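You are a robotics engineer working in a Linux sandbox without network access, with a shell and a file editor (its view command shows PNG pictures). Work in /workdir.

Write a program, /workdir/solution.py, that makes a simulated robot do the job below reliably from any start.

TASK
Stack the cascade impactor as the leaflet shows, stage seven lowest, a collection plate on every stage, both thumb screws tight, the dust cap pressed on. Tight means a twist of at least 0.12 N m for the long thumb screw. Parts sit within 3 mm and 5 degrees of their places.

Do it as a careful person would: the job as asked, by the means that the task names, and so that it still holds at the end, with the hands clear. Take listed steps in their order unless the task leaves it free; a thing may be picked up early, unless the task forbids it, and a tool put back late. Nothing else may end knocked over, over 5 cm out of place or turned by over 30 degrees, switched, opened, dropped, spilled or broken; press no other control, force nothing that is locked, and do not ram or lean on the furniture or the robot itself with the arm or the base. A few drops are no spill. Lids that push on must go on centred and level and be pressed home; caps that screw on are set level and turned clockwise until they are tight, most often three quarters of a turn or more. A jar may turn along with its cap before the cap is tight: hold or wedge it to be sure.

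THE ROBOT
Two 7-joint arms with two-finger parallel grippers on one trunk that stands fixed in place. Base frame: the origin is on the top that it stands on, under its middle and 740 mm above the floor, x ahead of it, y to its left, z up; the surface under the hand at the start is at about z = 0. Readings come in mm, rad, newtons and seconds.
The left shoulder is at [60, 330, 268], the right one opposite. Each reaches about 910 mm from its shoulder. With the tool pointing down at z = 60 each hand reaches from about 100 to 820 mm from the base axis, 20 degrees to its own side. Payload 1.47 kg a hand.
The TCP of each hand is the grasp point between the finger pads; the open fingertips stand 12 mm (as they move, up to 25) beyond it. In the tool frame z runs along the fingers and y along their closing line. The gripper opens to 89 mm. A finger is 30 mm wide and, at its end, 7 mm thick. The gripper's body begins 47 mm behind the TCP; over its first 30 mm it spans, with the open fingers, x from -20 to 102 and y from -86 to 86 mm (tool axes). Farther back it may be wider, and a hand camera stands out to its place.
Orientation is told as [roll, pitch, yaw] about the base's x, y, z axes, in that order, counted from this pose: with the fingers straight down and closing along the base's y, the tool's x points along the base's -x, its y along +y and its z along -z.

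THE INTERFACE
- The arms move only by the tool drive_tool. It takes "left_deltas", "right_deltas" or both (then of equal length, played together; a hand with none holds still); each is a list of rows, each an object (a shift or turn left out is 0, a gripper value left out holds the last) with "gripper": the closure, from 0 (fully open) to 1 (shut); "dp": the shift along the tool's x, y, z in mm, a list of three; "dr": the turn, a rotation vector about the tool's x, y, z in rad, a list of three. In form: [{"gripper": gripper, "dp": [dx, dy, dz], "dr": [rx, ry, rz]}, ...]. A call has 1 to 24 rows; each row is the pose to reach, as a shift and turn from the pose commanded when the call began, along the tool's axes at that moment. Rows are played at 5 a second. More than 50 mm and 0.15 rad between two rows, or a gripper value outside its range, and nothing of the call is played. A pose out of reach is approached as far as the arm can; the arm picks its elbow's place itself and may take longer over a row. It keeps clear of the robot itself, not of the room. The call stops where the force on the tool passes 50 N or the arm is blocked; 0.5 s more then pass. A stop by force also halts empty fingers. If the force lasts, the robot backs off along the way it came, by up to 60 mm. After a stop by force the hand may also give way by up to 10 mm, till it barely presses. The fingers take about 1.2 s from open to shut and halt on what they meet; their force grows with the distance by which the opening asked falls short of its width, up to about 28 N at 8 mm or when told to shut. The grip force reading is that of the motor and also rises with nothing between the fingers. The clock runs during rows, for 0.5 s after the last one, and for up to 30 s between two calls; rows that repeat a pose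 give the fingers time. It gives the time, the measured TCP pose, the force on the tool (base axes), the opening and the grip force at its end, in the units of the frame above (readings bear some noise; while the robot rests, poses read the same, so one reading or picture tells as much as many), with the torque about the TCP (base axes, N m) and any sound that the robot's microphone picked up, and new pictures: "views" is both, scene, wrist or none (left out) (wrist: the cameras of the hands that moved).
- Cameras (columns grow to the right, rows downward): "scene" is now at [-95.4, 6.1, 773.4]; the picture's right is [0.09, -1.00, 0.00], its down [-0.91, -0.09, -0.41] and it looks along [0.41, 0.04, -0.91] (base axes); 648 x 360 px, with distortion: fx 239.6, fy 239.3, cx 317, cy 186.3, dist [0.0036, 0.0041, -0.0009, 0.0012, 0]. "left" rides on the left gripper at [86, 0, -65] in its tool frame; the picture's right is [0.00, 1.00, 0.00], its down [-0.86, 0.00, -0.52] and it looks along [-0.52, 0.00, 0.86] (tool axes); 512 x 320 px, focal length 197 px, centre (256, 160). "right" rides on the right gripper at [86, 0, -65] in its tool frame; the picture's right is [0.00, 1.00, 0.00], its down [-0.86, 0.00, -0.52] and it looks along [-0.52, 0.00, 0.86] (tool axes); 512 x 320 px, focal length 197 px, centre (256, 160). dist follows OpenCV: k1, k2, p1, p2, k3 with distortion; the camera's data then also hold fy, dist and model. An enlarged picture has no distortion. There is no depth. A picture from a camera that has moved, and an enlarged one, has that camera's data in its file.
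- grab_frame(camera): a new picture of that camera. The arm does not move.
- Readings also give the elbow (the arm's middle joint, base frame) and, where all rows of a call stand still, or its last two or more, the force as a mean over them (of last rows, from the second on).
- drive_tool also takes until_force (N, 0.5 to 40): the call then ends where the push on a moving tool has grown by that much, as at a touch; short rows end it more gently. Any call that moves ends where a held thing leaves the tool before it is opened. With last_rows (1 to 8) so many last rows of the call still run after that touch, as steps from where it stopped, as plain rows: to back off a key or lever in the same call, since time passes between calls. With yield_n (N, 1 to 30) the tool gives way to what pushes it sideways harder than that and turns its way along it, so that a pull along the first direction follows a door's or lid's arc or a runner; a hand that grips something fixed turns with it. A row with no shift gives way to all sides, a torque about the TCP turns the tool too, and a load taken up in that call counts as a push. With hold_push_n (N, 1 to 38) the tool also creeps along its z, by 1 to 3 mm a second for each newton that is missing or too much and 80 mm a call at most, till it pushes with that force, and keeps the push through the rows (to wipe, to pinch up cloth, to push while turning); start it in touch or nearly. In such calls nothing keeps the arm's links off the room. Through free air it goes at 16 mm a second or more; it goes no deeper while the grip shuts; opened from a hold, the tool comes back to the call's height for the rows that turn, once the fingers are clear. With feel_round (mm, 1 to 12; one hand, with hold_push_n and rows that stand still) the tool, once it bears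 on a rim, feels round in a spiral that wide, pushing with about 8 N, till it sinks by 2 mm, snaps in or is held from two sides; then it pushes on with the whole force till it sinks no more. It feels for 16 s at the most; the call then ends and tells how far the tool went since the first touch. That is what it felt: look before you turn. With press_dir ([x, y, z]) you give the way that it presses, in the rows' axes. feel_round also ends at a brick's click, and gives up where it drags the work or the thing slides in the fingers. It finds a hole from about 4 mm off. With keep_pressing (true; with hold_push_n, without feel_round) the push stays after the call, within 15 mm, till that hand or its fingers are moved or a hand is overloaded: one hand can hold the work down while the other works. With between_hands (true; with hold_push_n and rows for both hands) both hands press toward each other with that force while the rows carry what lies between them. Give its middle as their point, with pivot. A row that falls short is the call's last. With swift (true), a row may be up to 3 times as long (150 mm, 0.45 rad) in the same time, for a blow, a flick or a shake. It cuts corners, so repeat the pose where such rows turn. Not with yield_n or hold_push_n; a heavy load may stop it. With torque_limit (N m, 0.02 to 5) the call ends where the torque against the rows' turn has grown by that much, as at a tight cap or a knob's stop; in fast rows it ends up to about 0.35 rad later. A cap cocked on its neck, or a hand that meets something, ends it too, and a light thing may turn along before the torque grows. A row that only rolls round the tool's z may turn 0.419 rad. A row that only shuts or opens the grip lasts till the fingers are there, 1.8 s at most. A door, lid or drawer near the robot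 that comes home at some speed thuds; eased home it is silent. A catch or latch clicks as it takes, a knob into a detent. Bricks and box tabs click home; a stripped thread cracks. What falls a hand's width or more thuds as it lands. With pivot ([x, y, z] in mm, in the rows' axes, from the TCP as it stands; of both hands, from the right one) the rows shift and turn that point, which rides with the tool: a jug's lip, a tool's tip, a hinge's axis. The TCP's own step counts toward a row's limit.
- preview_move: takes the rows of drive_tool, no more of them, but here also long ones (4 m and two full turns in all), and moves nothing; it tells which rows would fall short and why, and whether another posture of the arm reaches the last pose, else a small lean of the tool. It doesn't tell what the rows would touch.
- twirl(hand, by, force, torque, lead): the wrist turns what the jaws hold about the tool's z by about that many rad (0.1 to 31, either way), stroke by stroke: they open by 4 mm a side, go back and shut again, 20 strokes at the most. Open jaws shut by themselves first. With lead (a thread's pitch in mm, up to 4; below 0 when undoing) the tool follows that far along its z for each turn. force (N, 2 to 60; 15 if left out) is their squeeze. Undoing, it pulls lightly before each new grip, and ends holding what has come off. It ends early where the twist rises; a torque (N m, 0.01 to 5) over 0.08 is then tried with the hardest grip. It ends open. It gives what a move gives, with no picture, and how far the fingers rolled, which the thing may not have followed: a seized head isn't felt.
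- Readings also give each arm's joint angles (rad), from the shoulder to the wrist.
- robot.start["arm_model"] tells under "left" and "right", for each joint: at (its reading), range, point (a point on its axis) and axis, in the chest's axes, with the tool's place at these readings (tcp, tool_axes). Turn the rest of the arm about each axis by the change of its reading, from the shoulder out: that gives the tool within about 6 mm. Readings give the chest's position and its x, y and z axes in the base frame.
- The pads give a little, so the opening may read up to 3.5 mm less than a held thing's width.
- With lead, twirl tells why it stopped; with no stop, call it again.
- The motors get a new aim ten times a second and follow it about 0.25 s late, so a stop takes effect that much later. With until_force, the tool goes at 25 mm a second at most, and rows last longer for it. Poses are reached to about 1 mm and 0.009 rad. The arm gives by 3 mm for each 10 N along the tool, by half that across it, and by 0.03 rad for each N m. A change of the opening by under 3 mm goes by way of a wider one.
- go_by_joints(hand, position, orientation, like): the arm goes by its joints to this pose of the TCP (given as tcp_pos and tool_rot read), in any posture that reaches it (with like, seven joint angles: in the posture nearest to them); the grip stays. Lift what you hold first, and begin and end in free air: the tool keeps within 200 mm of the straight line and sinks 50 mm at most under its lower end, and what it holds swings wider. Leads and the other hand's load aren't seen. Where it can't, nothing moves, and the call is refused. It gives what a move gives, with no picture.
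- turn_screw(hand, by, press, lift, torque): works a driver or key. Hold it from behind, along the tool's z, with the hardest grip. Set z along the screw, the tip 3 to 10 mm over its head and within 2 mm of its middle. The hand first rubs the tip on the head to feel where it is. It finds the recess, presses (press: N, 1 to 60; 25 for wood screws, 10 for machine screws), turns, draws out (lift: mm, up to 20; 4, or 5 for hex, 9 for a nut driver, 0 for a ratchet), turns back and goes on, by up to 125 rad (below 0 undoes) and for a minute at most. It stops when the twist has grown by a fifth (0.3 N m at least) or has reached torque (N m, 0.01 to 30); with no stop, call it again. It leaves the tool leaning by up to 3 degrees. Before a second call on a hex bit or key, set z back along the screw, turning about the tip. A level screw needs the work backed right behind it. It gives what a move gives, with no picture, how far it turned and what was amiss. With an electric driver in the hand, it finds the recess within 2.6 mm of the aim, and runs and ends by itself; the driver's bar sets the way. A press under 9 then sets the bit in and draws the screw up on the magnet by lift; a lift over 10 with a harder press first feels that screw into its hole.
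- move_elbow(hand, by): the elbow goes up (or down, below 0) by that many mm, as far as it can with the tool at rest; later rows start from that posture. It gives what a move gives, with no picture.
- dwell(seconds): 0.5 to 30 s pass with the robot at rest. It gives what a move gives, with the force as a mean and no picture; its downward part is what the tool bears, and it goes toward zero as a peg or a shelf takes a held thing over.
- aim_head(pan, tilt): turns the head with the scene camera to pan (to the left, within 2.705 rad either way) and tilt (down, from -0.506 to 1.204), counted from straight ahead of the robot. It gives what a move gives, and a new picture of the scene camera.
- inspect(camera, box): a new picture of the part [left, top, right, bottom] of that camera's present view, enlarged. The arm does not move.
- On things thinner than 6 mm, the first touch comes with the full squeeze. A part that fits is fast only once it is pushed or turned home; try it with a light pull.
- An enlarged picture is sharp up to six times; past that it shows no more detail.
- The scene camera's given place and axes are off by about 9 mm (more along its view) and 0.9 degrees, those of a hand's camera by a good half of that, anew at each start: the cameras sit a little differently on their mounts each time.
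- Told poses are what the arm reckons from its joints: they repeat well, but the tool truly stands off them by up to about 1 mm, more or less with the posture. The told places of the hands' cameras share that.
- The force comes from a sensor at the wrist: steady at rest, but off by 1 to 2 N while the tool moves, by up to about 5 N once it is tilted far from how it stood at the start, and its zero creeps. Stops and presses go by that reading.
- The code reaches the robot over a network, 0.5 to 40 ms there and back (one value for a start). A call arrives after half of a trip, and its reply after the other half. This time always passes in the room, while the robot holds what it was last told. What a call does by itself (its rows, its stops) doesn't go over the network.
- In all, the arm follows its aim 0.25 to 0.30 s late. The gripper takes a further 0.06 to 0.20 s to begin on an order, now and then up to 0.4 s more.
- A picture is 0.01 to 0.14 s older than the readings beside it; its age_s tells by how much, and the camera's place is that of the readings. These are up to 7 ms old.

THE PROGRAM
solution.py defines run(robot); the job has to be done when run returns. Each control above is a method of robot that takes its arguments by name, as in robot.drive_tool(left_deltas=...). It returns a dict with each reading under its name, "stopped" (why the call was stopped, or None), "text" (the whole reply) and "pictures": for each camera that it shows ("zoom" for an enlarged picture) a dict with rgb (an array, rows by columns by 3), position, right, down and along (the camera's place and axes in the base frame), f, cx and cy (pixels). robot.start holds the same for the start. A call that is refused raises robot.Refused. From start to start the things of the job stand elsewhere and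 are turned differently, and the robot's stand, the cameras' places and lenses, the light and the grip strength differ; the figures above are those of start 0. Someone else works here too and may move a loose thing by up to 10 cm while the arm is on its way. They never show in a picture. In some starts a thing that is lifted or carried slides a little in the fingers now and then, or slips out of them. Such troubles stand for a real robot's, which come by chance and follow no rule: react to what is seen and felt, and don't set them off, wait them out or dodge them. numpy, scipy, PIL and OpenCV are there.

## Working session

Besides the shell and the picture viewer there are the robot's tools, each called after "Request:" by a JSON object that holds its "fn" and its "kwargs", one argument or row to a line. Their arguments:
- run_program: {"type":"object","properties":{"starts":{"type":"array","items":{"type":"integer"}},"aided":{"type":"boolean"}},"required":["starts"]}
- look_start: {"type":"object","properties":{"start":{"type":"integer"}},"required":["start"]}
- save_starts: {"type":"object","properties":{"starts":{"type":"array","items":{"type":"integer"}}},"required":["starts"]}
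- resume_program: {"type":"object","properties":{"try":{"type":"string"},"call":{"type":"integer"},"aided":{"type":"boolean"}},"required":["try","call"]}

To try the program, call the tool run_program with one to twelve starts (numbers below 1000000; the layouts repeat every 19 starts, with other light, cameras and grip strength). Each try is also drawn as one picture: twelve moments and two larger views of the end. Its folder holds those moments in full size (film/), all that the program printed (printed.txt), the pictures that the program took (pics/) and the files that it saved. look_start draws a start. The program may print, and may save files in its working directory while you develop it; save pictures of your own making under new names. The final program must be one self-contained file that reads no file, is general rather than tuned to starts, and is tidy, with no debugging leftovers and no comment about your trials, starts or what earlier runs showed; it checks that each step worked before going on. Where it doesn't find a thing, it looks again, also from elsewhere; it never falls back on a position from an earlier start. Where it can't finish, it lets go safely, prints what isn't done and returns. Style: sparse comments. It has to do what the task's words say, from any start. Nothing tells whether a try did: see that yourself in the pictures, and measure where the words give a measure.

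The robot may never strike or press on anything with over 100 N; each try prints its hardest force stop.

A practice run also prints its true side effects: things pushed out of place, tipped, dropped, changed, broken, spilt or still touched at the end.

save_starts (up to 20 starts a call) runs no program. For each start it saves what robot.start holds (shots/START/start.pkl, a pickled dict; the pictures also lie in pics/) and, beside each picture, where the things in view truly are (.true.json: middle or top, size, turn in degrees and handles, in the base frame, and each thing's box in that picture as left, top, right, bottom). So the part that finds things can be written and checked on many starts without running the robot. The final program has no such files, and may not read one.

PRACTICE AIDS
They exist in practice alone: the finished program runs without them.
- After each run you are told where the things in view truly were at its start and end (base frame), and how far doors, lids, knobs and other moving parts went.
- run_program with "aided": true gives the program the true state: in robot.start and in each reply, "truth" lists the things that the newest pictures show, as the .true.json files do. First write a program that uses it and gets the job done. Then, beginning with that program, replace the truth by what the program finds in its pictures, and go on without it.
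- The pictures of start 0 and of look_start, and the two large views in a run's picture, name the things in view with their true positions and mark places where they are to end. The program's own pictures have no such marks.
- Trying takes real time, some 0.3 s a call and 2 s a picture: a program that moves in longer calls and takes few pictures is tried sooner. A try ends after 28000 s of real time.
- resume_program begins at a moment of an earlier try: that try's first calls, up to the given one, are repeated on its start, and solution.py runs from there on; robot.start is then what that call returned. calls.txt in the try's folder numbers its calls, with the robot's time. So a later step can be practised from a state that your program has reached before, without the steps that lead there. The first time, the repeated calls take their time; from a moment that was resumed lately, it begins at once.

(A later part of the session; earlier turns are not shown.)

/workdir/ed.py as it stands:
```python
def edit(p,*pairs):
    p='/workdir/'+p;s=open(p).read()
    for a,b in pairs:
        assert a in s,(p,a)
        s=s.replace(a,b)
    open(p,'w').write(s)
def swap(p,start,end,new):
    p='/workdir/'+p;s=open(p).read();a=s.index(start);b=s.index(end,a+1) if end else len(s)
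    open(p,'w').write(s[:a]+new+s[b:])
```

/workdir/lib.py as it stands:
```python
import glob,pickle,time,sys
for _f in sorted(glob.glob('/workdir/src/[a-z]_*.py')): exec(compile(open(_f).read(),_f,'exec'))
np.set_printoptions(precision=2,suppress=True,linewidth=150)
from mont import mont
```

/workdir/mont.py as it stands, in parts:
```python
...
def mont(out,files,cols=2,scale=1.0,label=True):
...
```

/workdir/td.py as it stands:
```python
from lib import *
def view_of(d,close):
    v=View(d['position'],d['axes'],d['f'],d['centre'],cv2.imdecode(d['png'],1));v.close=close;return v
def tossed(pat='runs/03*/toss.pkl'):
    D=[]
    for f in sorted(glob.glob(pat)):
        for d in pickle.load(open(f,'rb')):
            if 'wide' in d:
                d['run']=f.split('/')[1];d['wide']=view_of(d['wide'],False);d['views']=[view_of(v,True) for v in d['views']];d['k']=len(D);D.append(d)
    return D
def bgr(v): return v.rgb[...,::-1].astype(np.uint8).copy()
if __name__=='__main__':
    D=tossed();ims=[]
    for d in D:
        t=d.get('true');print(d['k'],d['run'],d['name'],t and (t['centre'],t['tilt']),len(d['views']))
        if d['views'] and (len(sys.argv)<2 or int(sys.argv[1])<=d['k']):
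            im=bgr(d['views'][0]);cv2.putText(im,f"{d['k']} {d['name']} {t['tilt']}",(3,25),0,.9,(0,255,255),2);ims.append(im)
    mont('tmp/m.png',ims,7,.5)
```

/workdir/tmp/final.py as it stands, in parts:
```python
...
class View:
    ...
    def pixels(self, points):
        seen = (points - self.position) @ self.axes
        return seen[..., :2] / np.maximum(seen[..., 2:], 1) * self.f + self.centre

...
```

Request:
{"fn": "run_program", "kwargs": {
  "starts": [209,211,213,215,216,218,219,220],
  "aided": true
}}

```text
start 209: the program ran to its end; ended at 379 s after 320 calls; force stops 0; side effects: none; picture: runs/032_start209/film.png
truly, at the start (base frame, mm): impactor base middle [274.0, 152.0, 38.0], turned -141.0 degrees; backup filter middle [224.0, -42.0, 5.0], turned 58.0 degrees; black jet stage middle [424.0, 207.0, 11.0], turned 10.0 degrees; collection plate middle [45.0, 236.0, 5.0], turned 32.0 degrees; purple jet stage middle [387.0, 61.0, 11.0], turned -44.0 degrees; collection plate middle [138.0, -143.0, 5.0], turned 95.0 degrees; blue jet stage middle [429.0, 472.0, 11.0], turned 144.0 degrees; collection plate middle [254.0, 285.0, 5.0], turned 144.0 degrees; green jet stage middle [350.0, -39.0, 11.0], turned -2.0 degrees; collection plate middle [110.0, 0.0, 5.0], turned -145.0 degrees; yellow jet stage middle [675.0, 303.0, 11.0], turned 86.0 degrees; collection plate middle [95.0, 183.0, 5.0], turned -157.0 degrees; orange jet stage middle [597.0, 479.0, 11.0], turned 103.0 degrees; collection plate middle [63.0, -68.0, 5.0], turned -26.0 degrees; red jet stage middle [598.0, 233.0, 11.0], turned -133.0 degrees; collection plate middle [139.0, 75.0, 5.0], turned -140.0 degrees
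truly, at the end (base frame, mm): impactor base middle [274.0, 152.0, 38.0], turned -141.0 degrees; backup filter middle [224.0, -42.0, 5.0], turned 58.0 degrees; black jet stage middle [123.0, -124.0, 17.0], turned 45.0 degrees; collection plate middle [45.0, 236.0, 5.0], turned 32.0 degrees; purple jet stage middle [387.0, 61.0, 11.0], turned -44.0 degrees; collection plate middle [138.0, -144.0, 5.0], turned 95.0 degrees; blue jet stage middle [503.0, 390.0, 11.0], turned 8.0 degrees; collection plate middle [412.0, 379.0, 5.0], turned 65.0 degrees; green jet stage middle [350.0, -39.0, 11.0], turned -2.0 degrees; collection plate middle [110.0, 1.0, 5.0], turned -145.0 degrees; yellow jet stage middle [675.0, 303.0, 11.0], turned 86.0 degrees; collection plate middle [95.0, 183.0, 5.0], turned -157.0 degrees; orange jet stage middle [597.0, 479.0, 11.0], turned 103.0 degrees; collection plate middle [63.0, -68.0, 5.0], turned -26.0 degrees; red jet stage middle [543.0, 301.0, 11.0], turned 0.0 degrees; collection plate middle [95.0, 111.0, 5.0], turned -34.0 degrees
red jet stage [543.0, 301.0, 11.0] 0.0 180 [0.0, 22.0]
blue jet stage [503.0, 390.0, 11.0] 8.0 180 [0.0, 22.0]
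collection plate [95.0, 111.0, 5.0] -34.0 0 [0.0, 10.0]
collection plate [412.0, 379.0, 5.0] 65.0 0 [0.0, 10.0]
filter Blocked('no hand gets at the filter')
black jet stage [123.0, -124.0, 17.0] 45.0 13 [-1.0, 35.0]
screw ValueError('min() iterable argument is empty')
cone ValueError('min() iterable argument is empty')

start 211: the program ran to its end; ended at 322 s after 226 calls; force stops 0; side effects: none; picture: runs/032_start211/film.png
truly, at the start (base frame, mm): impactor base middle [367.0, 368.0, 38.0], turned 48.0 degrees; backup filter middle [224.0, 282.0, 5.0], turned 170.0 degrees; black jet stage middle [570.0, 269.0, 11.0], turned -119.0 degrees; purple jet stage middle [341.0, 513.0, 11.0], turned 13.0 degrees; collection plate middle [134.0, 229.0, 5.0], turned -121.0 degrees; blue jet stage middle [378.0, 620.0, 11.0], turned -7.0 degrees; collection plate middle [271.0, 58.0, 5.0], turned -2.0 degrees; green jet stage middle [475.0, 290.0, 11.0], turned -128.0 degrees; collection plate middle [488.0, 202.0, 5.0], turned 42.0 degrees; yellow jet stage middle [577.0, 471.0, 11.0], turned -150.0 degrees; collection plate middle [32.0, -127.0, 5.0], turned 3.0 degrees; orange jet stage middle [622.0, 555.0, 11.0], turned -21.0 degrees; collection plate middle [435.0, 115.0, 5.0], turned 177.0 degrees; red jet stage middle [733.0, 387.0, 11.0], turned -37.0 degrees; collection plate middle [113.0, -147.0, 5.0], turned -61.0 degrees; inlet cone middle [514.0, 533.0, 31.0], turned -136.0 degrees
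truly, at the end (base frame, mm): impactor base middle [367.0, 368.0, 38.0], turned 48.0 degrees; backup filter middle [224.0, 282.0, 5.0], turned 170.0 degrees; black jet stage middle [547.0, 290.0, 11.0], turned 66.0 degrees; collection plate middle [485.0, 575.0, 5.0], turned 125.0 degrees; purple jet stage middle [341.0, 513.0, 11.0], turned 13.0 degrees; collection plate middle [134.0, 229.0, 5.0], turned -121.0 degrees; blue jet stage middle [378.0, 620.0, 11.0], turned -7.0 degrees; collection plate middle [271.0, 58.0, 5.0], turned -2.0 degrees; green jet stage middle [279.0, -44.0, 11.0], turned -173.0 degrees; collection plate middle [488.0, 202.0, 5.0], turned 42.0 degrees; yellow jet stage middle [577.0, 471.0, 11.0], turned -150.0 degrees; collection plate middle [32.0, -127.0, 5.0], turned 3.0 degrees; orange jet stage middle [622.0, 555.0, 11.0], turned -21.0 degrees; collection plate middle [435.0, 115.0, 5.0], turned 177.0 degrees; red jet stage middle [733.0, 387.0, 11.0], turned -37.0 degrees; collection plate middle [196.0, -85.0, 5.0], turned -63.0 degrees
black jet stage [547.0, 290.0, 11.0] 66.0 180 [0.0, 22.0]
green jet stage [279.0, -44.0, 11.0] -173.0 180 [0.0, 22.0]
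collection plate [485.0, 575.0, 5.0] 125.0 0 [0.0, 10.0]
filter Trouble('the filter could not be taken up')
yellow stage Trouble('the yellow stage could not be taken up')
screw Blocked('no hand gets there')
black stage Blocked('no hand gets there')
green stage Blocked('no hand gets there')
plate Blocked('no hand gets there')
cone Blocked('no hand gets there')
cap Blocked('no hand gets there')

start 213: the program ran to its end; ended at 208 s after 91 calls; force stops 0; side effects: none; picture: runs/032_start213/film.png
truly, at the start (base frame, mm): impactor base middle [260.0, 164.0, 38.0], turned -130.0 degrees; backup filter middle [124.0, -14.0, 5.0], turned -28.0 degrees; black jet stage middle [401.0, 248.0, 11.0], turned 133.0 degrees; collection plate middle [195.0, -81.0, 5.0], turned 147.0 degrees; purple jet stage middle [349.0, 413.0, 11.0], turned -138.0 degrees; collection plate middle [233.0, -156.0, 5.0], turned 33.0 degrees; blue jet stage middle [267.0, 349.0, 11.0], turned -28.0 degrees; collection plate middle [285.0, -95.0, 5.0], turned -43.0 degrees; green jet stage middle [204.0, 285.0, 11.0], turned -132.0 degrees; collection plate middle [441.0, 190.0, 5.0], turned 157.0 degrees; yellow jet stage middle [567.0, 165.0, 11.0], turned -66.0 degrees; collection plate middle [114.0, 237.0, 5.0], turned -11.0 degrees; orange jet stage middle [443.0, 347.0, 11.0], turned 134.0 degrees; collection plate middle [121.0, -121.0, 5.0], turned -43.0 degrees; red jet stage middle [621.0, 386.0, 11.0], turned -5.0 degrees; collection plate middle [35.0, 177.0, 5.0], turned -84.0 degrees
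truly, at the end (base frame, mm): impactor base middle [260.0, 164.0, 38.0], turned -130.0 degrees; backup filter middle [124.0, -14.0, 5.0], turned -28.0 degrees; black jet stage middle [401.0, 248.0, 11.0], turned 133.0 degrees; collection plate middle [195.0, -81.0, 5.0], turned 147.0 degrees; purple jet stage middle [349.0, 413.0, 11.0], turned -138.0 degrees; collection plate middle [233.0, -156.0, 5.0], turned 33.0 degrees; blue jet stage middle [267.0, 349.0, 11.0], turned -28.0 degrees; collection plate middle [285.0, -95.0, 5.0], turned -43.0 degrees; green jet stage middle [204.0, 285.0, 11.0], turned -132.0 degrees; collection plate middle [441.0, 190.0, 5.0], turned 157.0 degrees; yellow jet stage middle [567.0, 165.0, 11.0], turned -66.0 degrees; collection plate middle [114.0, 237.0, 5.0], turned -11.0 degrees; orange jet stage middle [443.0, 347.0, 11.0], turned 134.0 degrees; collection plate middle [121.0, -121.0, 5.0], turned -43.0 degrees; red jet stage middle [621.0, 386.0, 11.0], turned -5.0 degrees; collection plate middle [35.0, 177.0, 5.0], turned -84.0 degrees
purple stage Trouble('the purple stage could not be taken up')
black stage Trouble('the black stage could not be taken up')
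plate Trouble('the plate could not be taken up')
plate Trouble('the plate could not be taken up')
cone Trouble('the cone could not be taken up')
cap Blocked('no hand gets at the cap')
filter Trouble('the filter could not be taken up')
red stage Trouble('the red stage could not be taken up')
screw Blocked('no hand gets there')

start 215: the program ran to its end; ended at 475 s after 384 calls; force stops 0; side effects: none; picture: runs/032_start215/film.png
truly, at the start (base frame, mm): impactor base middle [338.0, -305.0, 38.0], turned -51.0 degrees; backup filter middle [677.0, -371.0, 5.0], turned -177.0 degrees; black jet stage middle [199.0, -87.0, 11.0], turned -45.0 degrees; collection plate middle [426.0, -72.0, 5.0], turned -39.0 degrees; purple jet stage middle [200.0, -187.0, 11.0], turned 53.0 degrees; collection plate middle [480.0, -391.0, 5.0], turned 148.0 degrees; blue jet stage middle [185.0, 74.0, 11.0], turned -20.0 degrees; collection plate middle [463.0, -470.0, 5.0], turned 116.0 degrees; green jet stage middle [371.0, -124.0, 11.0], turned -153.0 degrees; collection plate middle [250.0, -472.0, 5.0], turned -98.0 degrees; yellow jet stage middle [0.0, -144.0, 11.0], turned 117.0 degrees; collection plate middle [556.0, -353.0, 5.0], turned -66.0 degrees; orange jet stage middle [106.0, -34.0, 11.0], turned -106.0 degrees; collection plate middle [672.0, -491.0, 5.0], turned 19.0 degrees; red jet stage middle [198.0, -376.0, 11.0], turned -88.0 degrees; collection plate middle [340.0, -514.0, 5.0], turned 172.0 degrees
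truly, at the end (base frame, mm): impactor base middle [338.0, -305.0, 38.0], turned -51.0 degrees; backup filter middle [708.0, -518.0, 5.0], turned 173.0 degrees; black jet stage middle [205.0, -513.0, 17.0], turned -143.0 degrees; collection plate middle [426.0, -72.0, 5.0], turned -39.0 degrees; purple jet stage middle [200.0, -187.0, 11.0], turned 53.0 degrees; collection plate middle [448.0, -556.0, 5.0], turned -157.0 degrees; blue jet stage middle [297.0, -110.0, 11.0], turned 14.0 degrees; collection plate middle [463.0, -470.0, 5.0], turned 116.0 degrees; green jet stage middle [442.0, -223.0, 27.0], turned 17.0 degrees; collection plate middle [213.0, -507.0, 5.0], turned -95.0 degrees; yellow jet stage middle [0.0, -144.0, 11.0], turned 117.0 degrees; collection plate middle [556.0, -353.0, 5.0], turned -66.0 degrees; orange jet stage middle [106.0, -34.0, 11.0], turned -106.0 degrees; collection plate middle [674.0, -493.0, 5.0], turned 17.0 degrees; red jet stage middle [198.0, -376.0, 11.0], turned -88.0 degrees; collection plate middle [380.0, -534.0, 5.0], turned -103.0 degrees
blue jet stage [297.0, -110.0, 11.0] 14.0 180 [0.0, 22.0]
green jet stage [442.0, -223.0, 27.0] 17.0 90 [-11.0, 66.0]
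collection plate [448.0, -556.0, 5.0] -157.0 0 [0.0, 10.0]
collection plate [380.0, -534.0, 5.0] -103.0 0 [0.0, 10.0]
backup filter [708.0, -518.0, 5.0] 173.0 180 [0.0, 10.0]
black jet stage [205.0, -513.0, 17.0] -143.0 12 [0.0, 33.0]
screw ValueError('min() iterable argument is empty')
cone ValueError('min() iterable argument is empty')
cap ValueError('min() iterable argument is empty')

start 216: the program ran to its end; ended at 507 s after 395 calls; force stops 0; side effects: none; picture: runs/032_start216/film.png
truly, at the start (base frame, mm): impactor base middle [313.0, 238.0, 38.0], turned -135.0 degrees; backup filter middle [216.0, 323.0, 5.0], turned -38.0 degrees; black jet stage middle [281.0, 403.0, 11.0], turned -147.0 degrees; collection plate middle [172.0, 132.0, 5.0], turned -57.0 degrees; purple jet stage middle [451.0, 118.0, 11.0], turned -19.0 degrees; collection plate middle [289.0, 56.0, 5.0], turned 121.0 degrees; blue jet stage middle [480.0, 504.0, 11.0], turned -129.0 degrees; collection plate middle [254.0, -37.0, 5.0], turned -158.0 degrees; green jet stage middle [688.0, 463.0, 11.0], turned -39.0 degrees; collection plate middle [57.0, 173.0, 5.0], turned 108.0 degrees; yellow jet stage middle [592.0, 344.0, 11.0], turned -1.0 degrees; collection plate middle [100.0, -158.0, 5.0], turned 57.0 degrees; orange jet stage middle [570.0, 461.0, 11.0], turned 46.0 degrees; collection plate middle [-7.0, 208.0, 5.0], turned -40.0 degrees; red jet stage middle [491.0, 296.0, 11.0], turned -104.0 degrees; collection plate middle [529.0, 188.0, 5.0], turned -37.0 degrees
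truly, at the end (base frame, mm): impactor base middle [313.0, 238.0, 38.0], turned -135.0 degrees; backup filter middle [596.0, 215.0, 5.0], turned -178.0 degrees; black jet stage middle [178.0, 128.0, 16.0], turned 137.0 degrees; purple jet stage middle [451.0, 118.0, 11.0], turned -19.0 degrees; collection plate middle [289.0, 56.0, 5.0], turned 121.0 degrees; blue jet stage middle [519.0, 421.0, 11.0], turned -146.0 degrees; collection plate middle [254.0, -37.0, 5.0], turned -158.0 degrees; green jet stage middle [688.0, 463.0, 11.0], turned -39.0 degrees; collection plate middle [57.0, 173.0, 5.0], turned 108.0 degrees; collection plate middle [134.0, 147.0, 5.0], turned 33.0 degrees; orange jet stage middle [570.0, 461.0, 11.0], turned 46.0 degrees; collection plate middle [-7.0, 208.0, 5.0], turned -40.0 degrees; red jet stage middle [491.0, 296.0, 11.0], turned -104.0 degrees; inlet cone middle [392.0, 435.0, 20.0], turned -109.0 degrees; clamp yoke middle [391.0, 175.0, 6.0], turned -136.0 degrees; long thumb screw middle [350.0, -52.0, 8.0], turned -169.0 degrees
yellow jet stage [534.0, 358.0, 11.0] 176.0 180 [0.0, 22.0]
blue jet stage [519.0, 421.0, 11.0] -146.0 180 [0.0, 22.0]
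collection plate [134.0, 147.0, 5.0] 33.0 0 [0.0, 10.0]
collection plate [548.0, 222.0, 5.0] -162.0 180 [0.0, 10.0]
backup filter [596.0, 215.0, 5.0] -178.0 0 [0.0, 10.0]
black jet stage [178.0, 128.0, 16.0] 137.0 11 [-1.0, 33.0]
screw ValueError('min() iterable argument is empty')
cone ValueError('min() iterable argument is empty')
cap ValueError('min() iterable argument is empty')

start 218: the program ran to its end; ended at 450 s after 363 calls; force stops 0; side effects: none; picture: runs/032_start218/film.png
truly, at the start (base frame, mm): impactor base middle [226.0, 129.0, 38.0], turned -95.0 degrees; backup filter middle [297.0, -75.0, 5.0], turned 56.0 degrees; black jet stage middle [120.0, 120.0, 11.0], turned -95.0 degrees; collection plate middle [226.0, -105.0, 5.0], turned -67.0 degrees; purple jet stage middle [111.0, -23.0, 11.0], turned -124.0 degrees; collection plate middle [330.0, -222.0, 5.0], turned 99.0 degrees; blue jet stage middle [495.0, 323.0, 11.0], turned -95.0 degrees; collection plate middle [332.0, -313.0, 5.0], turned 179.0 degrees; green jet stage middle [385.0, 163.0, 11.0], turned 54.0 degrees; collection plate middle [297.0, -150.0, 5.0], turned -99.0 degrees; yellow jet stage middle [315.0, 271.0, 11.0], turned -85.0 degrees; collection plate middle [128.0, -127.0, 5.0], turned 91.0 degrees; orange jet stage middle [307.0, 552.0, 11.0], turned 143.0 degrees; collection plate middle [161.0, -358.0, 5.0], turned 65.0 degrees; collection plate middle [391.0, 22.0, 5.0], turned 29.0 degrees; inlet cone middle [307.0, 373.0, 31.0], turned -49.0 degrees
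truly, at the end (base frame, mm): impactor base middle [226.0, 129.0, 38.0], turned -95.0 degrees; backup filter middle [297.0, -75.0, 5.0], turned 56.0 degrees; black jet stage middle [82.0, 99.0, 17.0], turned -20.0 degrees; collection plate middle [211.0, -188.0, 5.0], turned -83.0 degrees; purple jet stage middle [392.0, 230.0, 11.0], turned -56.0 degrees; collection plate middle [330.0, -222.0, 5.0], turned 99.0 degrees; blue jet stage middle [432.0, 397.0, 11.0], turned 27.0 degrees; collection plate middle [332.0, -313.0, 5.0], turned 179.0 degrees; green jet stage middle [385.0, 163.0, 11.0], turned 54.0 degrees; collection plate middle [297.0, -150.0, 5.0], turned -99.0 degrees; yellow jet stage middle [315.0, 271.0, 11.0], turned -85.0 degrees; collection plate middle [82.0, 84.0, 5.0], turned 114.0 degrees; orange jet stage middle [307.0, 552.0, 11.0], turned 143.0 degrees; collection plate middle [161.0, -358.0, 5.0], turned 65.0 degrees; red jet stage middle [210.0, 434.0, 11.0], turned 100.0 degrees; collection plate middle [391.0, 22.0, 5.0], turned 29.0 degrees
purple jet stage [392.0, 230.0, 11.0] -56.0 180 [0.0, 22.0]
blue jet stage [432.0, 397.0, 11.0] 27.0 180 [0.0, 22.0]
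collection plate [211.0, -188.0, 5.0] -83.0 0 [0.0, 10.0]
collection plate [211.0, -188.0, 5.0] -83.0 0 [0.0, 10.0]
filter Blocked('no hand gets at the filter')
black jet stage [82.0, 99.0, 17.0] -20.0 13 [-2.0, 36.0]
screw ValueError('min() iterable argument is empty')
cone ValueError('min() iterable argument is empty')
cap ValueError('min() iterable argument is empty')

start 219: the program ran to its end; ended at 473 s after 367 calls; force stops 0; side effects: none; picture: runs/032_start219/film.png
truly, at the start (base frame, mm): impactor base middle [290.0, 271.0, 38.0], turned -108.0 degrees; backup filter middle [345.0, 87.0, 5.0], turned -26.0 degrees; black jet stage middle [688.0, 429.0, 11.0], turned -114.0 degrees; collection plate middle [505.0, 137.0, 5.0], turned 110.0 degrees; purple jet stage middle [325.0, 468.0, 11.0], turned -123.0 degrees; collection plate middle [289.0, 33.0, 5.0], turned -83.0 degrees; blue jet stage middle [518.0, 605.0, 11.0], turned -46.0 degrees; collection plate middle [-138.0, 59.0, 5.0], turned 5.0 degrees; green jet stage middle [550.0, 214.0, 11.0], turned 8.0 degrees; collection plate middle [245.0, 107.0, 5.0], turned 58.0 degrees; yellow jet stage middle [441.0, 524.0, 11.0], turned -35.0 degrees; collection plate middle [403.0, 45.0, 5.0], turned -83.0 degrees; orange jet stage middle [425.0, 377.0, 11.0], turned -76.0 degrees; collection plate middle [44.0, 132.0, 5.0], turned 126.0 degrees; red jet stage middle [525.0, 328.0, 11.0], turned 66.0 degrees; collection plate middle [291.0, -87.0, 5.0], turned -134.0 degrees
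truly, at the end (base frame, mm): impactor base middle [290.0, 271.0, 38.0], turned -108.0 degrees; backup filter middle [135.0, 109.0, 5.0], turned -93.0 degrees; black jet stage middle [494.0, 131.0, 17.0], turned -140.0 degrees; collection plate middle [505.0, 137.0, 5.0], turned 110.0 degrees; purple jet stage middle [325.0, 468.0, 11.0], turned -123.0 degrees; collection plate middle [289.0, 33.0, 5.0], turned -83.0 degrees; blue jet stage middle [471.0, 602.0, 11.0], turned 114.0 degrees; collection plate middle [-138.0, 59.0, 5.0], turned 5.0 degrees; green jet stage middle [495.0, 381.0, 11.0], turned 164.0 degrees; collection plate middle [365.0, 10.0, 5.0], turned 58.0 degrees; yellow jet stage middle [441.0, 522.0, 11.0], turned -35.0 degrees; collection plate middle [149.0, 153.0, 5.0], turned 149.0 degrees; orange jet stage middle [425.0, 377.0, 11.0], turned -76.0 degrees; collection plate middle [44.0, 132.0, 5.0], turned 126.0 degrees; red jet stage middle [525.0, 328.0, 11.0], turned 66.0 degrees; collection plate middle [291.0, -87.0, 5.0], turned -134.0 degrees
green jet stage [495.0, 381.0, 11.0] 164.0 180 [0.0, 22.0]
blue jet stage [471.0, 602.0, 11.0] 114.0 180 [0.0, 22.0]
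collection plate [149.0, 153.0, 5.0] 149.0 0 [0.0, 10.0]
backup filter [135.0, 109.0, 5.0] -93.0 180 [0.0, 10.0]
black jet stage [494.0, 131.0, 17.0] -140.0 13 [-1.0, 34.0]
screw ValueError('min() iterable argument is empty')
cone ValueError('min() iterable argument is empty')
cap ValueError('min() iterable argument is empty')

start 220: the program ran to its end; ended at 399 s after 295 calls; force stops 0; side effects: pressed on wallx- with the arm or base; picture: runs/032_start220/film.png
truly, at the start (base frame, mm): impactor base middle [322.0, 229.0, 38.0], turned -142.0 degrees; backup filter middle [134.0, 264.0, 5.0], turned 131.0 degrees; black jet stage middle [466.0, 532.0, 11.0], turned 74.0 degrees; collection plate middle [85.0, 149.0, 5.0], turned -168.0 degrees; purple jet stage middle [447.0, 420.0, 11.0], turned 39.0 degrees; collection plate middle [243.0, 297.0, 5.0], turned -28.0 degrees; blue jet stage middle [606.0, 255.0, 11.0], turned 163.0 degrees; collection plate middle [286.0, 56.0, 5.0], turned -122.0 degrees; green jet stage middle [474.0, 314.0, 11.0], turned -24.0 degrees; collection plate middle [356.0, -36.0, 5.0], turned -77.0 degrees; yellow jet stage middle [275.0, 391.0, 11.0], turned -127.0 degrees; collection plate middle [390.0, 36.0, 5.0], turned -94.0 degrees; orange jet stage middle [598.0, 491.0, 11.0], turned 7.0 degrees; collection plate middle [-48.0, 103.0, 5.0], turned -128.0 degrees; red jet stage middle [471.0, 121.0, 11.0], turned 117.0 degrees; collection plate middle [218.0, 100.0, 5.0], turned 22.0 degrees
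truly, at the end (base frame, mm): impactor base middle [322.0, 229.0, 38.0], turned -142.0 degrees; backup filter middle [124.0, 215.0, 5.0], turned 138.0 degrees; black jet stage middle [464.0, 537.0, 11.0], turned 52.0 degrees; collection plate middle [85.0, 149.0, 5.0], turned -168.0 degrees; purple jet stage middle [447.0, 420.0, 11.0], turned 39.0 degrees; collection plate middle [243.0, 297.0, 5.0], turned -28.0 degrees; blue jet stage middle [549.0, 297.0, 11.0], turned 83.0 degrees; collection plate middle [274.0, 63.0, 5.0], turned 157.0 degrees; green jet stage middle [432.0, 367.0, 11.0], turned 58.0 degrees; collection plate middle [356.0, -36.0, 5.0], turned -77.0 degrees; yellow jet stage middle [275.0, 391.0, 11.0], turned -127.0 degrees; collection plate middle [390.0, 36.0, 5.0], turned -94.0 degrees; orange jet stage middle [598.0, 491.0, 11.0], turned 7.0 degrees; collection plate middle [-48.0, 103.0, 5.0], turned -128.0 degrees; red jet stage middle [471.0, 121.0, 11.0], turned 117.0 degrees; collection plate middle [241.0, -17.0, 5.0], turned 33.0 degrees
screw Dropped('the screw has slipped out')
blue jet stage [549.0, 297.0, 11.0] 83.0 180 [0.0, 22.0]
green jet stage [432.0, 367.0, 11.0] 58.0 180 [0.0, 22.0]
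collection plate [241.0, -17.0, 5.0] 33.0 0 [0.0, 10.0]
collection plate [356.0, -36.0, 5.0] -77.0 0 [0.0, 10.0]
cone Trouble('the cone could not be taken up')
filter Dropped('the filter has slipped out')
black stage Dropped('the black stage has slipped out')
cap ValueError('min() iterable argument is empty')
```

```bash
cd /workdir; grep -n "hardest press" runs/032_start220/debug.txt | sed 's/^\([0-9]*:[0-9]*\).*hardest press/\1 hardest press/' | awk '{k=$11; if(k!=p) print; p=k}' | head; grep -v "touch\|changed by as much" runs/032_start220/debug.txt | cut -c1-200 | sed -n 1,400p | grep -n "DROPPED\|REFUSED\|blocked\|TOSSED\|stopped" | head -30; python3 - <<'E'
from ed import *
edit('/workdir/td.py',("print(d['k'],d['run'],d['name'],t and (t['centre'],t['tilt']),len(d['views']))",""))
E
python3 td.py 19
```

```text
17:151 hardest press of base, trunk or arm so far: 341 N | stops so far: 1 | stopped in row 5 (right hand): the arm was blocked (forearm on something outside); the commanded pose is now the measured one
18:152 hardest press of base, trunk or arm so far: 347 N | stops so far: 2 | stopped in row 2 (right hand): the arm was blocked (forearm on something outside); the commanded pose is now the measured one
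5:66 DROPPED drive_tool left the screw has slipped out [ 92.  -50.9 239.5]
8:92 TOSSED {'name': 'blue jet stage', 'centre': [549.0, 297.0, 11.0], 'size': [56.0, 56.0, 22.0], 'yaw': 83.0, 'tilt': 180, 'foot_top_z': [0.0, 22.0]}
11:114 TOSSED {'name': 'green jet stage', 'centre': [432.0, 367.0, 11.0], 'size': [56.0, 56.0, 22.0], 'yaw': 58.0, 'tilt': 180, 'foot_top_z': [0.0, 22.0]}
14:137 TOSSED {'name': 'collection plate', 'centre': [241.0, -17.0, 5.0], 'size': [39.0, 39.0, 10.0], 'yaw': 33.0, 'tilt': 0, 'foot_top_z': [0.0, 10.0]}
17:151    * drive_tool right the right forearm leant on something, up to 350 N | hardest press of base, trunk or arm so far: 341 N | stops so far: 1 | stopped in row 5 (right hand): the arm was blocked (
18:152    * drive_tool right the right forearm leant on something, up to 352 N | hardest press of base, trunk or arm so far: 347 N | stops so far: 2 | stopped in row 2 (right hand): the arm was blocked (
20:154    * drive_tool right the right forearm leant on something, up to 117 N | hardest press of base, trunk or arm so far: 347 N | stops so far: 3 | stopped in row 2 (right hand): the arm was blocked (
21:155    * drive_tool right the right forearm leant on something, up to 152 N | hardest press of base, trunk or arm so far: 347 N | stops so far: 4 | stopped in row 2 (right hand): the arm was blocked (
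22:156    * drive_tool right the right forearm leant on something, up to 108 N | hardest press of base, trunk or arm so far: 347 N | stops so far: 5 | stopped in row 1 (right hand): the arm was blocked (
23:161 TOSSED {'name': 'collection plate', 'centre': [356.0, -36.0, 5.0], 'size': [39.0, 39.0, 10.0], 'yaw': -77.0, 'tilt': 0, 'foot_top_z': [0.0, 10.0]}
36:165    * drive_tool right the right forearm leant on something, up to 163 N | hardest press of base, trunk or arm so far: 347 N | stops so far: 6 | stopped in row 2 (right hand): the arm was blocked (
37:166    * drive_tool right the right forearm leant on something, up to 97 N | hardest press of base, trunk or arm so far: 347 N | stops so far: 7 | stopped in row 2 (right hand): the arm was blocked (f
38:167    * drive_tool right the right forearm leant on something, up to 146 N | hardest press of base, trunk or arm so far: 347 N | stops so far: 8 | stopped in row 2 (right hand): the arm was blocked (
77:215 DROPPED drive_tool right the filter has slipped out [124.5 213.3  55.9]
94:233 DROPPED drive_tool left the black stage has slipped out [467.4 532.9 116.9]
0 031_start209 cone None 0
1 031_start209 screw None 0
2 031_start209 purple stage ([348.0, -17.0, 24.0], 33) 3
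3 031_start211 cone None 0
4 031_start211 screw None 0
5 031_start211 yellow stage ([321.0, 520.0, 25.0], 34) 3
6 031_start211 plate ([394.0, 655.0, 16.0], 40) 3
7 031_start214 green stage ([203.0, 100.0, 24.0], 33) 3
8 031_start214 plate ([385.0, 318.0, 16.0], 40) 3
9 031_start215 cone ([321.0, 10.0, 20.0], 113) 3
10 031_start215 screw None 0
11 031_start215 orange stage ([179.0, -186.0, 24.0], 34) 3
12 031_start215 plate ([169.0, 130.0, 5.0], 0) 3
13 031_start219 cone None 0
14 031_start219 screw None 0
15 031_start219 orange stage ([412.0, 536.0, 23.0], 30) 3
16 031_start220 cone None 0
17 031_start220 screw None 0
18 031_start220 red stage ([463.0, 399.0, 24.0], 32) 3
19 032_start209 screw None 0
20 032_start209 red stage ([543.0, 301.0, 11.0], 180) 3
21 032_start209 blue stage ([503.0, 390.0, 11.0], 180) 3
22 032_start209 plate ([95.0, 111.0, 5.0], 0) 3
23 032_start209 plate ([412.0, 379.0, 5.0], 0) 3
24 032_start209 cone None 0
25 032_start209 black stage ([123.0, -124.0, 17.0], 13) 3
26 032_start215 screw None 0
27 032_start215 blue stage ([297.0, -110.0, 11.0], 180) 3
28 032_start215 green stage ([442.0, -223.0, 27.0], 90) 3
29 032_start215 plate ([448.0, -556.0, 5.0], 0) 3
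30 032_start215 plate ([380.0, -534.0, 5.0], 0) 3
31 032_start215 cone None 0
32 032_start215 cap None 0
33 032_start215 filter ([708.0, -518.0, 5.0], 180) 3
34 032_start215 black stage ([205.0, -513.0, 17.0], 12) 3
35 032_start216 screw None 0
36 032_start216 yellow stage ([538.0, 350.0, 11.0], 180) 3
37 032_start216 blue stage ([519.0, 421.0, 11.0], 180) 3
38 032_start216 plate ([134.0, 147.0, 5.0], 0) 3
39 032_start216 plate ([548.0, 222.0, 5.0], 180) 3
40 032_start216 cone None 0
41 032_start216 cap None 0
42 032_start216 filter ([596.0, 215.0, 5.0], 0) 3
43 032_start216 black stage ([178.0, 128.0, 16.0], 11) 3
44 032_start218 screw None 0
45 032_start218 purple stage ([392.0, 230.0, 11.0], 180) 3
46 032_start218 blue stage ([432.0, 397.0, 11.0], 180) 3
47 032_start218 plate ([211.0, -188.0, 5.0], 0) 3
48 032_start218 plate ([211.0, -188.0, 5.0], 0) 3
49 032_start218 cone None 0
50 032_start218 cap None 0
51 032_start218 black stage ([82.0, 99.0, 17.0], 13) 3
52 032_start219 screw None 0
53 032_start219 green stage ([495.0, 381.0, 11.0], 180) 3
54 032_start219 blue stage ([471.0, 602.0, 11.0], 180) 3
55 032_start219 plate ([149.0, 153.0, 5.0], 0) 3
56 032_start219 cone None 0
57 032_start219 cap None 0
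58 032_start219 filter ([135.0, 109.0, 5.0], 180) 3
59 032_start219 black stage ([494.0, 131.0, 17.0], 13) 3
60 032_start220 blue stage ([549.0, 297.0, 11.0], 180) 3
61 032_start220 green stage ([432.0, 367.0, 11.0], 180) 3
62 032_start220 plate ([241.0, -17.0, 5.0], 0) 3
63 032_start220 plate ([356.0, -36.0, 5.0], 0) 3
64 032_start220 cap None 0Traceback (most recent call last):
  File "<stdin>", line 2, in <module>
  File "/workdir/ed.py", line 2, in edit
    p='/workdir/'+p;s=open(p).read()
                      ~~~~^^^
FileNotFoundError: [Errno 2] No such file or directory: '/workdir//workdir/td.py'
```

View /workdir/tmp/m.png

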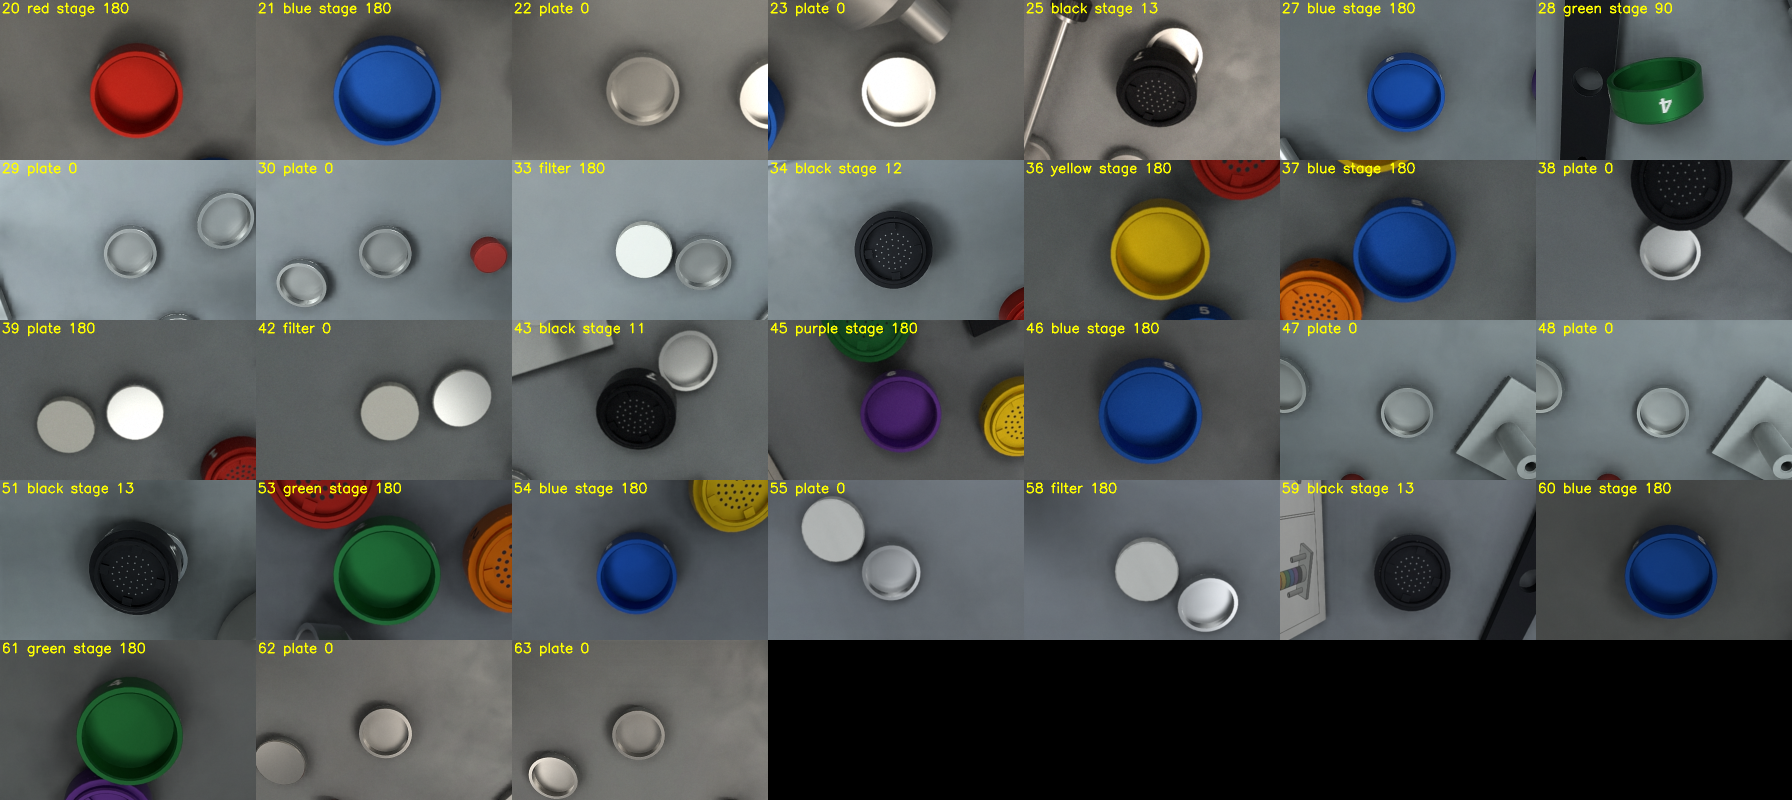

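```bash
cd /workdir && sed -i "s/;print(d\['k'\],d\['run'\].*$//" td.py && cat > t41.py <<'E'
from td import *
D=tossed();ims=[]
for d in D:
    if d['name'] in('cone','screw','cap'):
        v=d['wide'];c=v.pixels(d['spot']).astype(int);im=cv2.copyMakeBorder(bgr(v),300,300,300,300,0)[c[1]+120:c[1]+480,c[0]+120:c[0]+480].copy()
        cv2.putText(im,f"{d['k']} {d['name']}",(3,25),0,.9,(0,255,255),2);ims.append(im)
mont('tmp/m.png',ims,7,.72)
E
python3 t41.py; grep -n "SCREW\b" src/b_parts.py | head
```

```text
34:        if self is SCREW:
56:SCREW = Kind('screw', 24, 155, 143.5, [ring(11.1, 155), ring(11.8, SHANK + 0.6, outward=True)], border=35)
```

View /workdir/tmp/m.png

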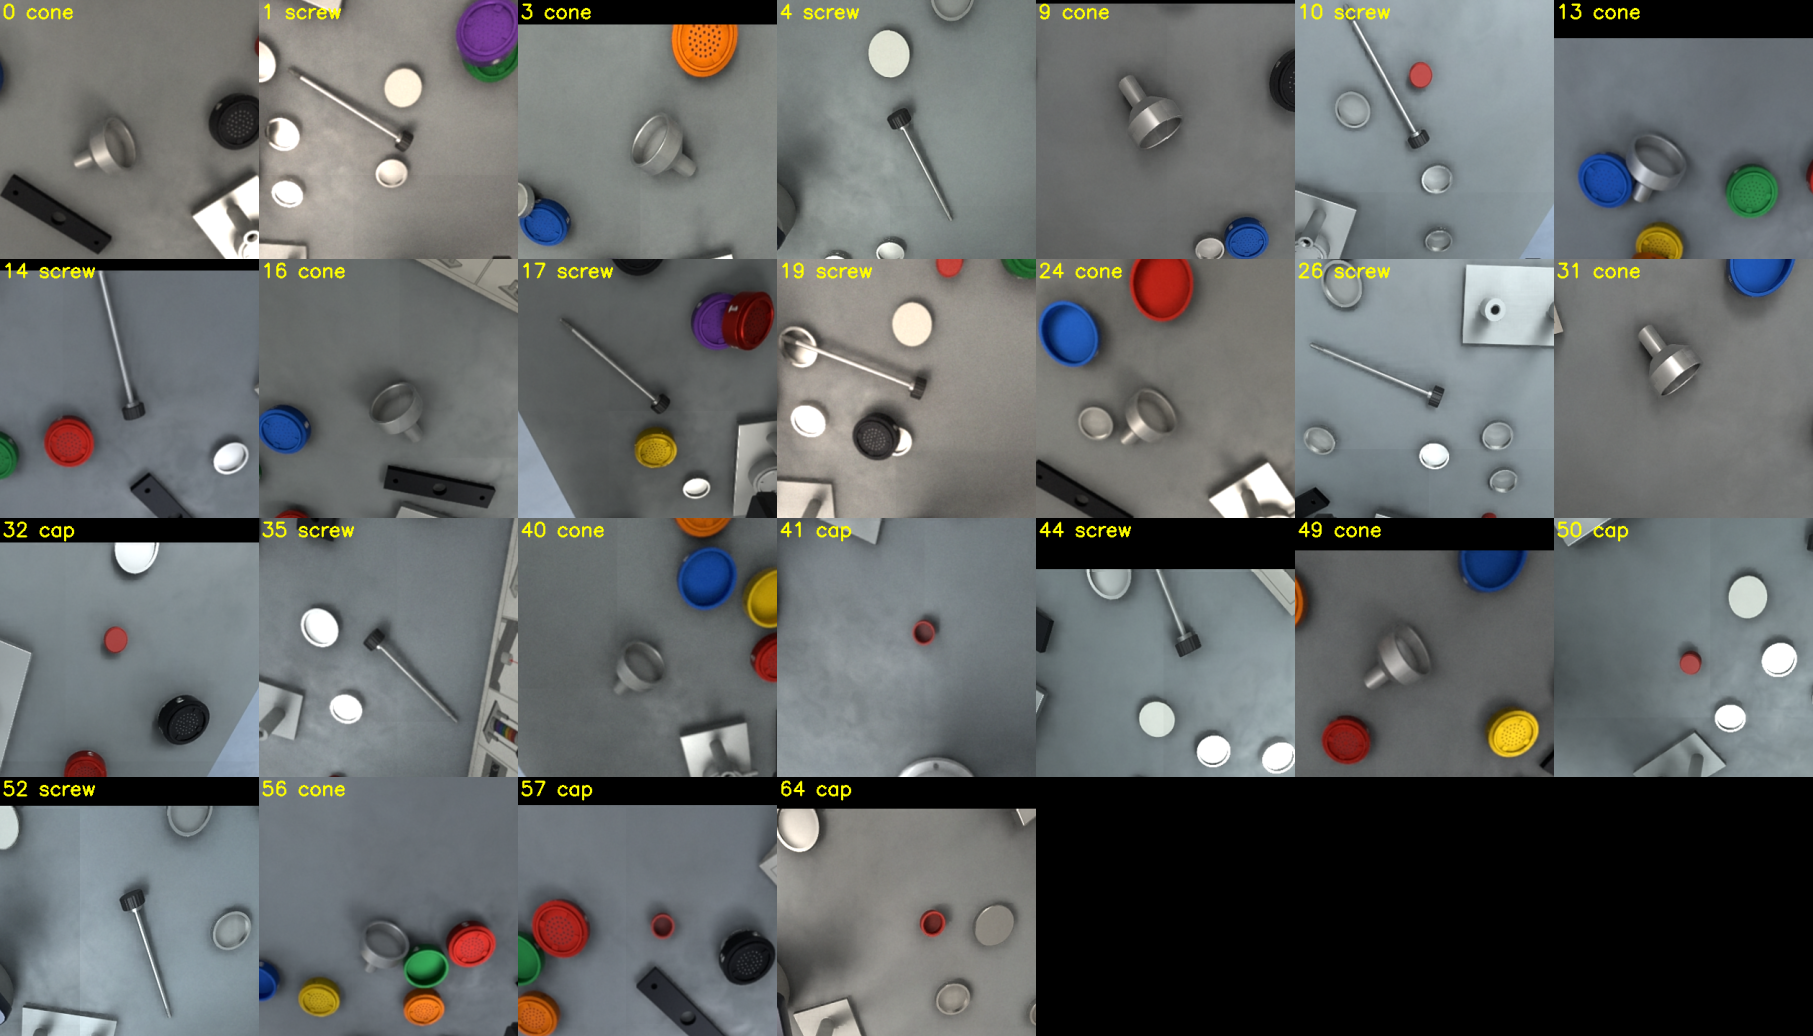

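```bash
cd /workdir && cat > t41.py <<'E'
from td import *
D=tossed();ims=[]
for k,dx,dy in ((26,-70,-30),(52,20,70),(9,0,-30)):
    d=D[k];v=d['wide'];c=v.pixels(d['spot']).astype(int)+[dx,dy];im=cv2.copyMakeBorder(bgr(v),300,300,300,300,0)[c[1]+190:c[1]+410,c[0]+190:c[0]+410].copy()
    ims.append(cv2.resize(im,(600,600),interpolation=cv2.INTER_CUBIC))
for k,i in ((9,0),(28,1),(36,1)): ims.append(cv2.resize(bgr(D[k]['views'][i])[10:310,106:406],(600,600),interpolation=cv2.INTER_CUBIC))
mont('tmp/m.png',ims,3,1)
E
python3 t41.py; cat ed.py; grep -n "^class\|^def\|^# ---" src/b_parts.py src/c_vision.py src/f_handling.py src/g_job.py | cut -c1-120
```

```text
def edit(p,*pairs):
    p='/workdir/'+p;s=open(p).read()
    for a,b in pairs:
        assert a in s,(p,a)
        s=s.replace(a,b)
    open(p,'w').write(s)
def swap(p,start,end,new):
    p='/workdir/'+p;s=open(p).read();a=s.index(start);b=s.index(end,a+1) if end else len(s)
    open(p,'w').write(s[:a]+new+s[b:])
src/b_parts.py:3:# ---------------------------------------------------------------- the parts
src/b_parts.py:6:def ring(radius, z, at=0.0, outward=False):
src/b_parts.py:11:def line(a, b, facing=UP, pitch=3.0):
src/b_parts.py:16:def rectangle(a, b, z, outward=False, pitch=3.0):
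src/b_parts.py:22:def spigot(z):
src/b_parts.py:26:class Kind:
src/b_parts.py:67:class Thing:
src/b_parts.py:103:def overlap(a, b, margin=-8.0):
src/c_vision.py:3:# ---------------------------------------------------------------- pictures
src/c_vision.py:5:def edge_field(image):
src/c_vision.py:15:def without_shadows(field):
src/c_vision.py:20:def lookup(image, uv, border=cv2.BORDER_CONSTANT):
src/c_vision.py:26:def distinct(ranked, spacing, count):
src/c_vision.py:34:class View:
src/c_vision.py:129:# ---------------------------------------------------------------- finding things
src/c_vision.py:131:def shade(view, at, z, radii):
src/c_vision.py:139:def colour_name(shades):
src/c_vision.py:146:def unbroken(view, outline, at, axes):
src/c_vision.py:153:def examine(view, kind, at, across, depth=0.0, yaw=None):
src/c_vision.py:185:def ring_peaks(field, radius):
src/c_vision.py:196:def legible(view, points, zoom=1):
src/c_vision.py:201:def bare(view, at, radius):
src/c_vision.py:210:def detect(view, in_sight, depth):
src/c_vision.py:262:def find_leaflet(view):
src/c_vision.py:292:def leaflet_blocks(at, yaw):
src/c_vision.py:298:def find_wall(view, at, yaw):
src/f_handling.py:3:# ---------------------------------------------------------------- taking parts up and setting them 
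src/f_handling.py:11:def grasp_pose(kind, at, axes):
src/f_handling.py:18:def lean_cost(lean):
src/f_handling.py:22:def grasp_poses(thing, lean):
src/f_handling.py:27:def fingers_for(kind):
src/f_handling.py:31:def ideal_load(kind, lean):
src/f_handling.py:36:def yaw_of(axes):
src/f_handling.py:40:class Handling(Bench):
src/g_job.py:3:# ---------------------------------------------------------------- the job
src/g_job.py:12:def kind_of(name):
src/g_job.py:16:def limited(vector, length):
src/g_job.py:20:class Job(Handling):
src/g_job.py:452:def run(robot):
```

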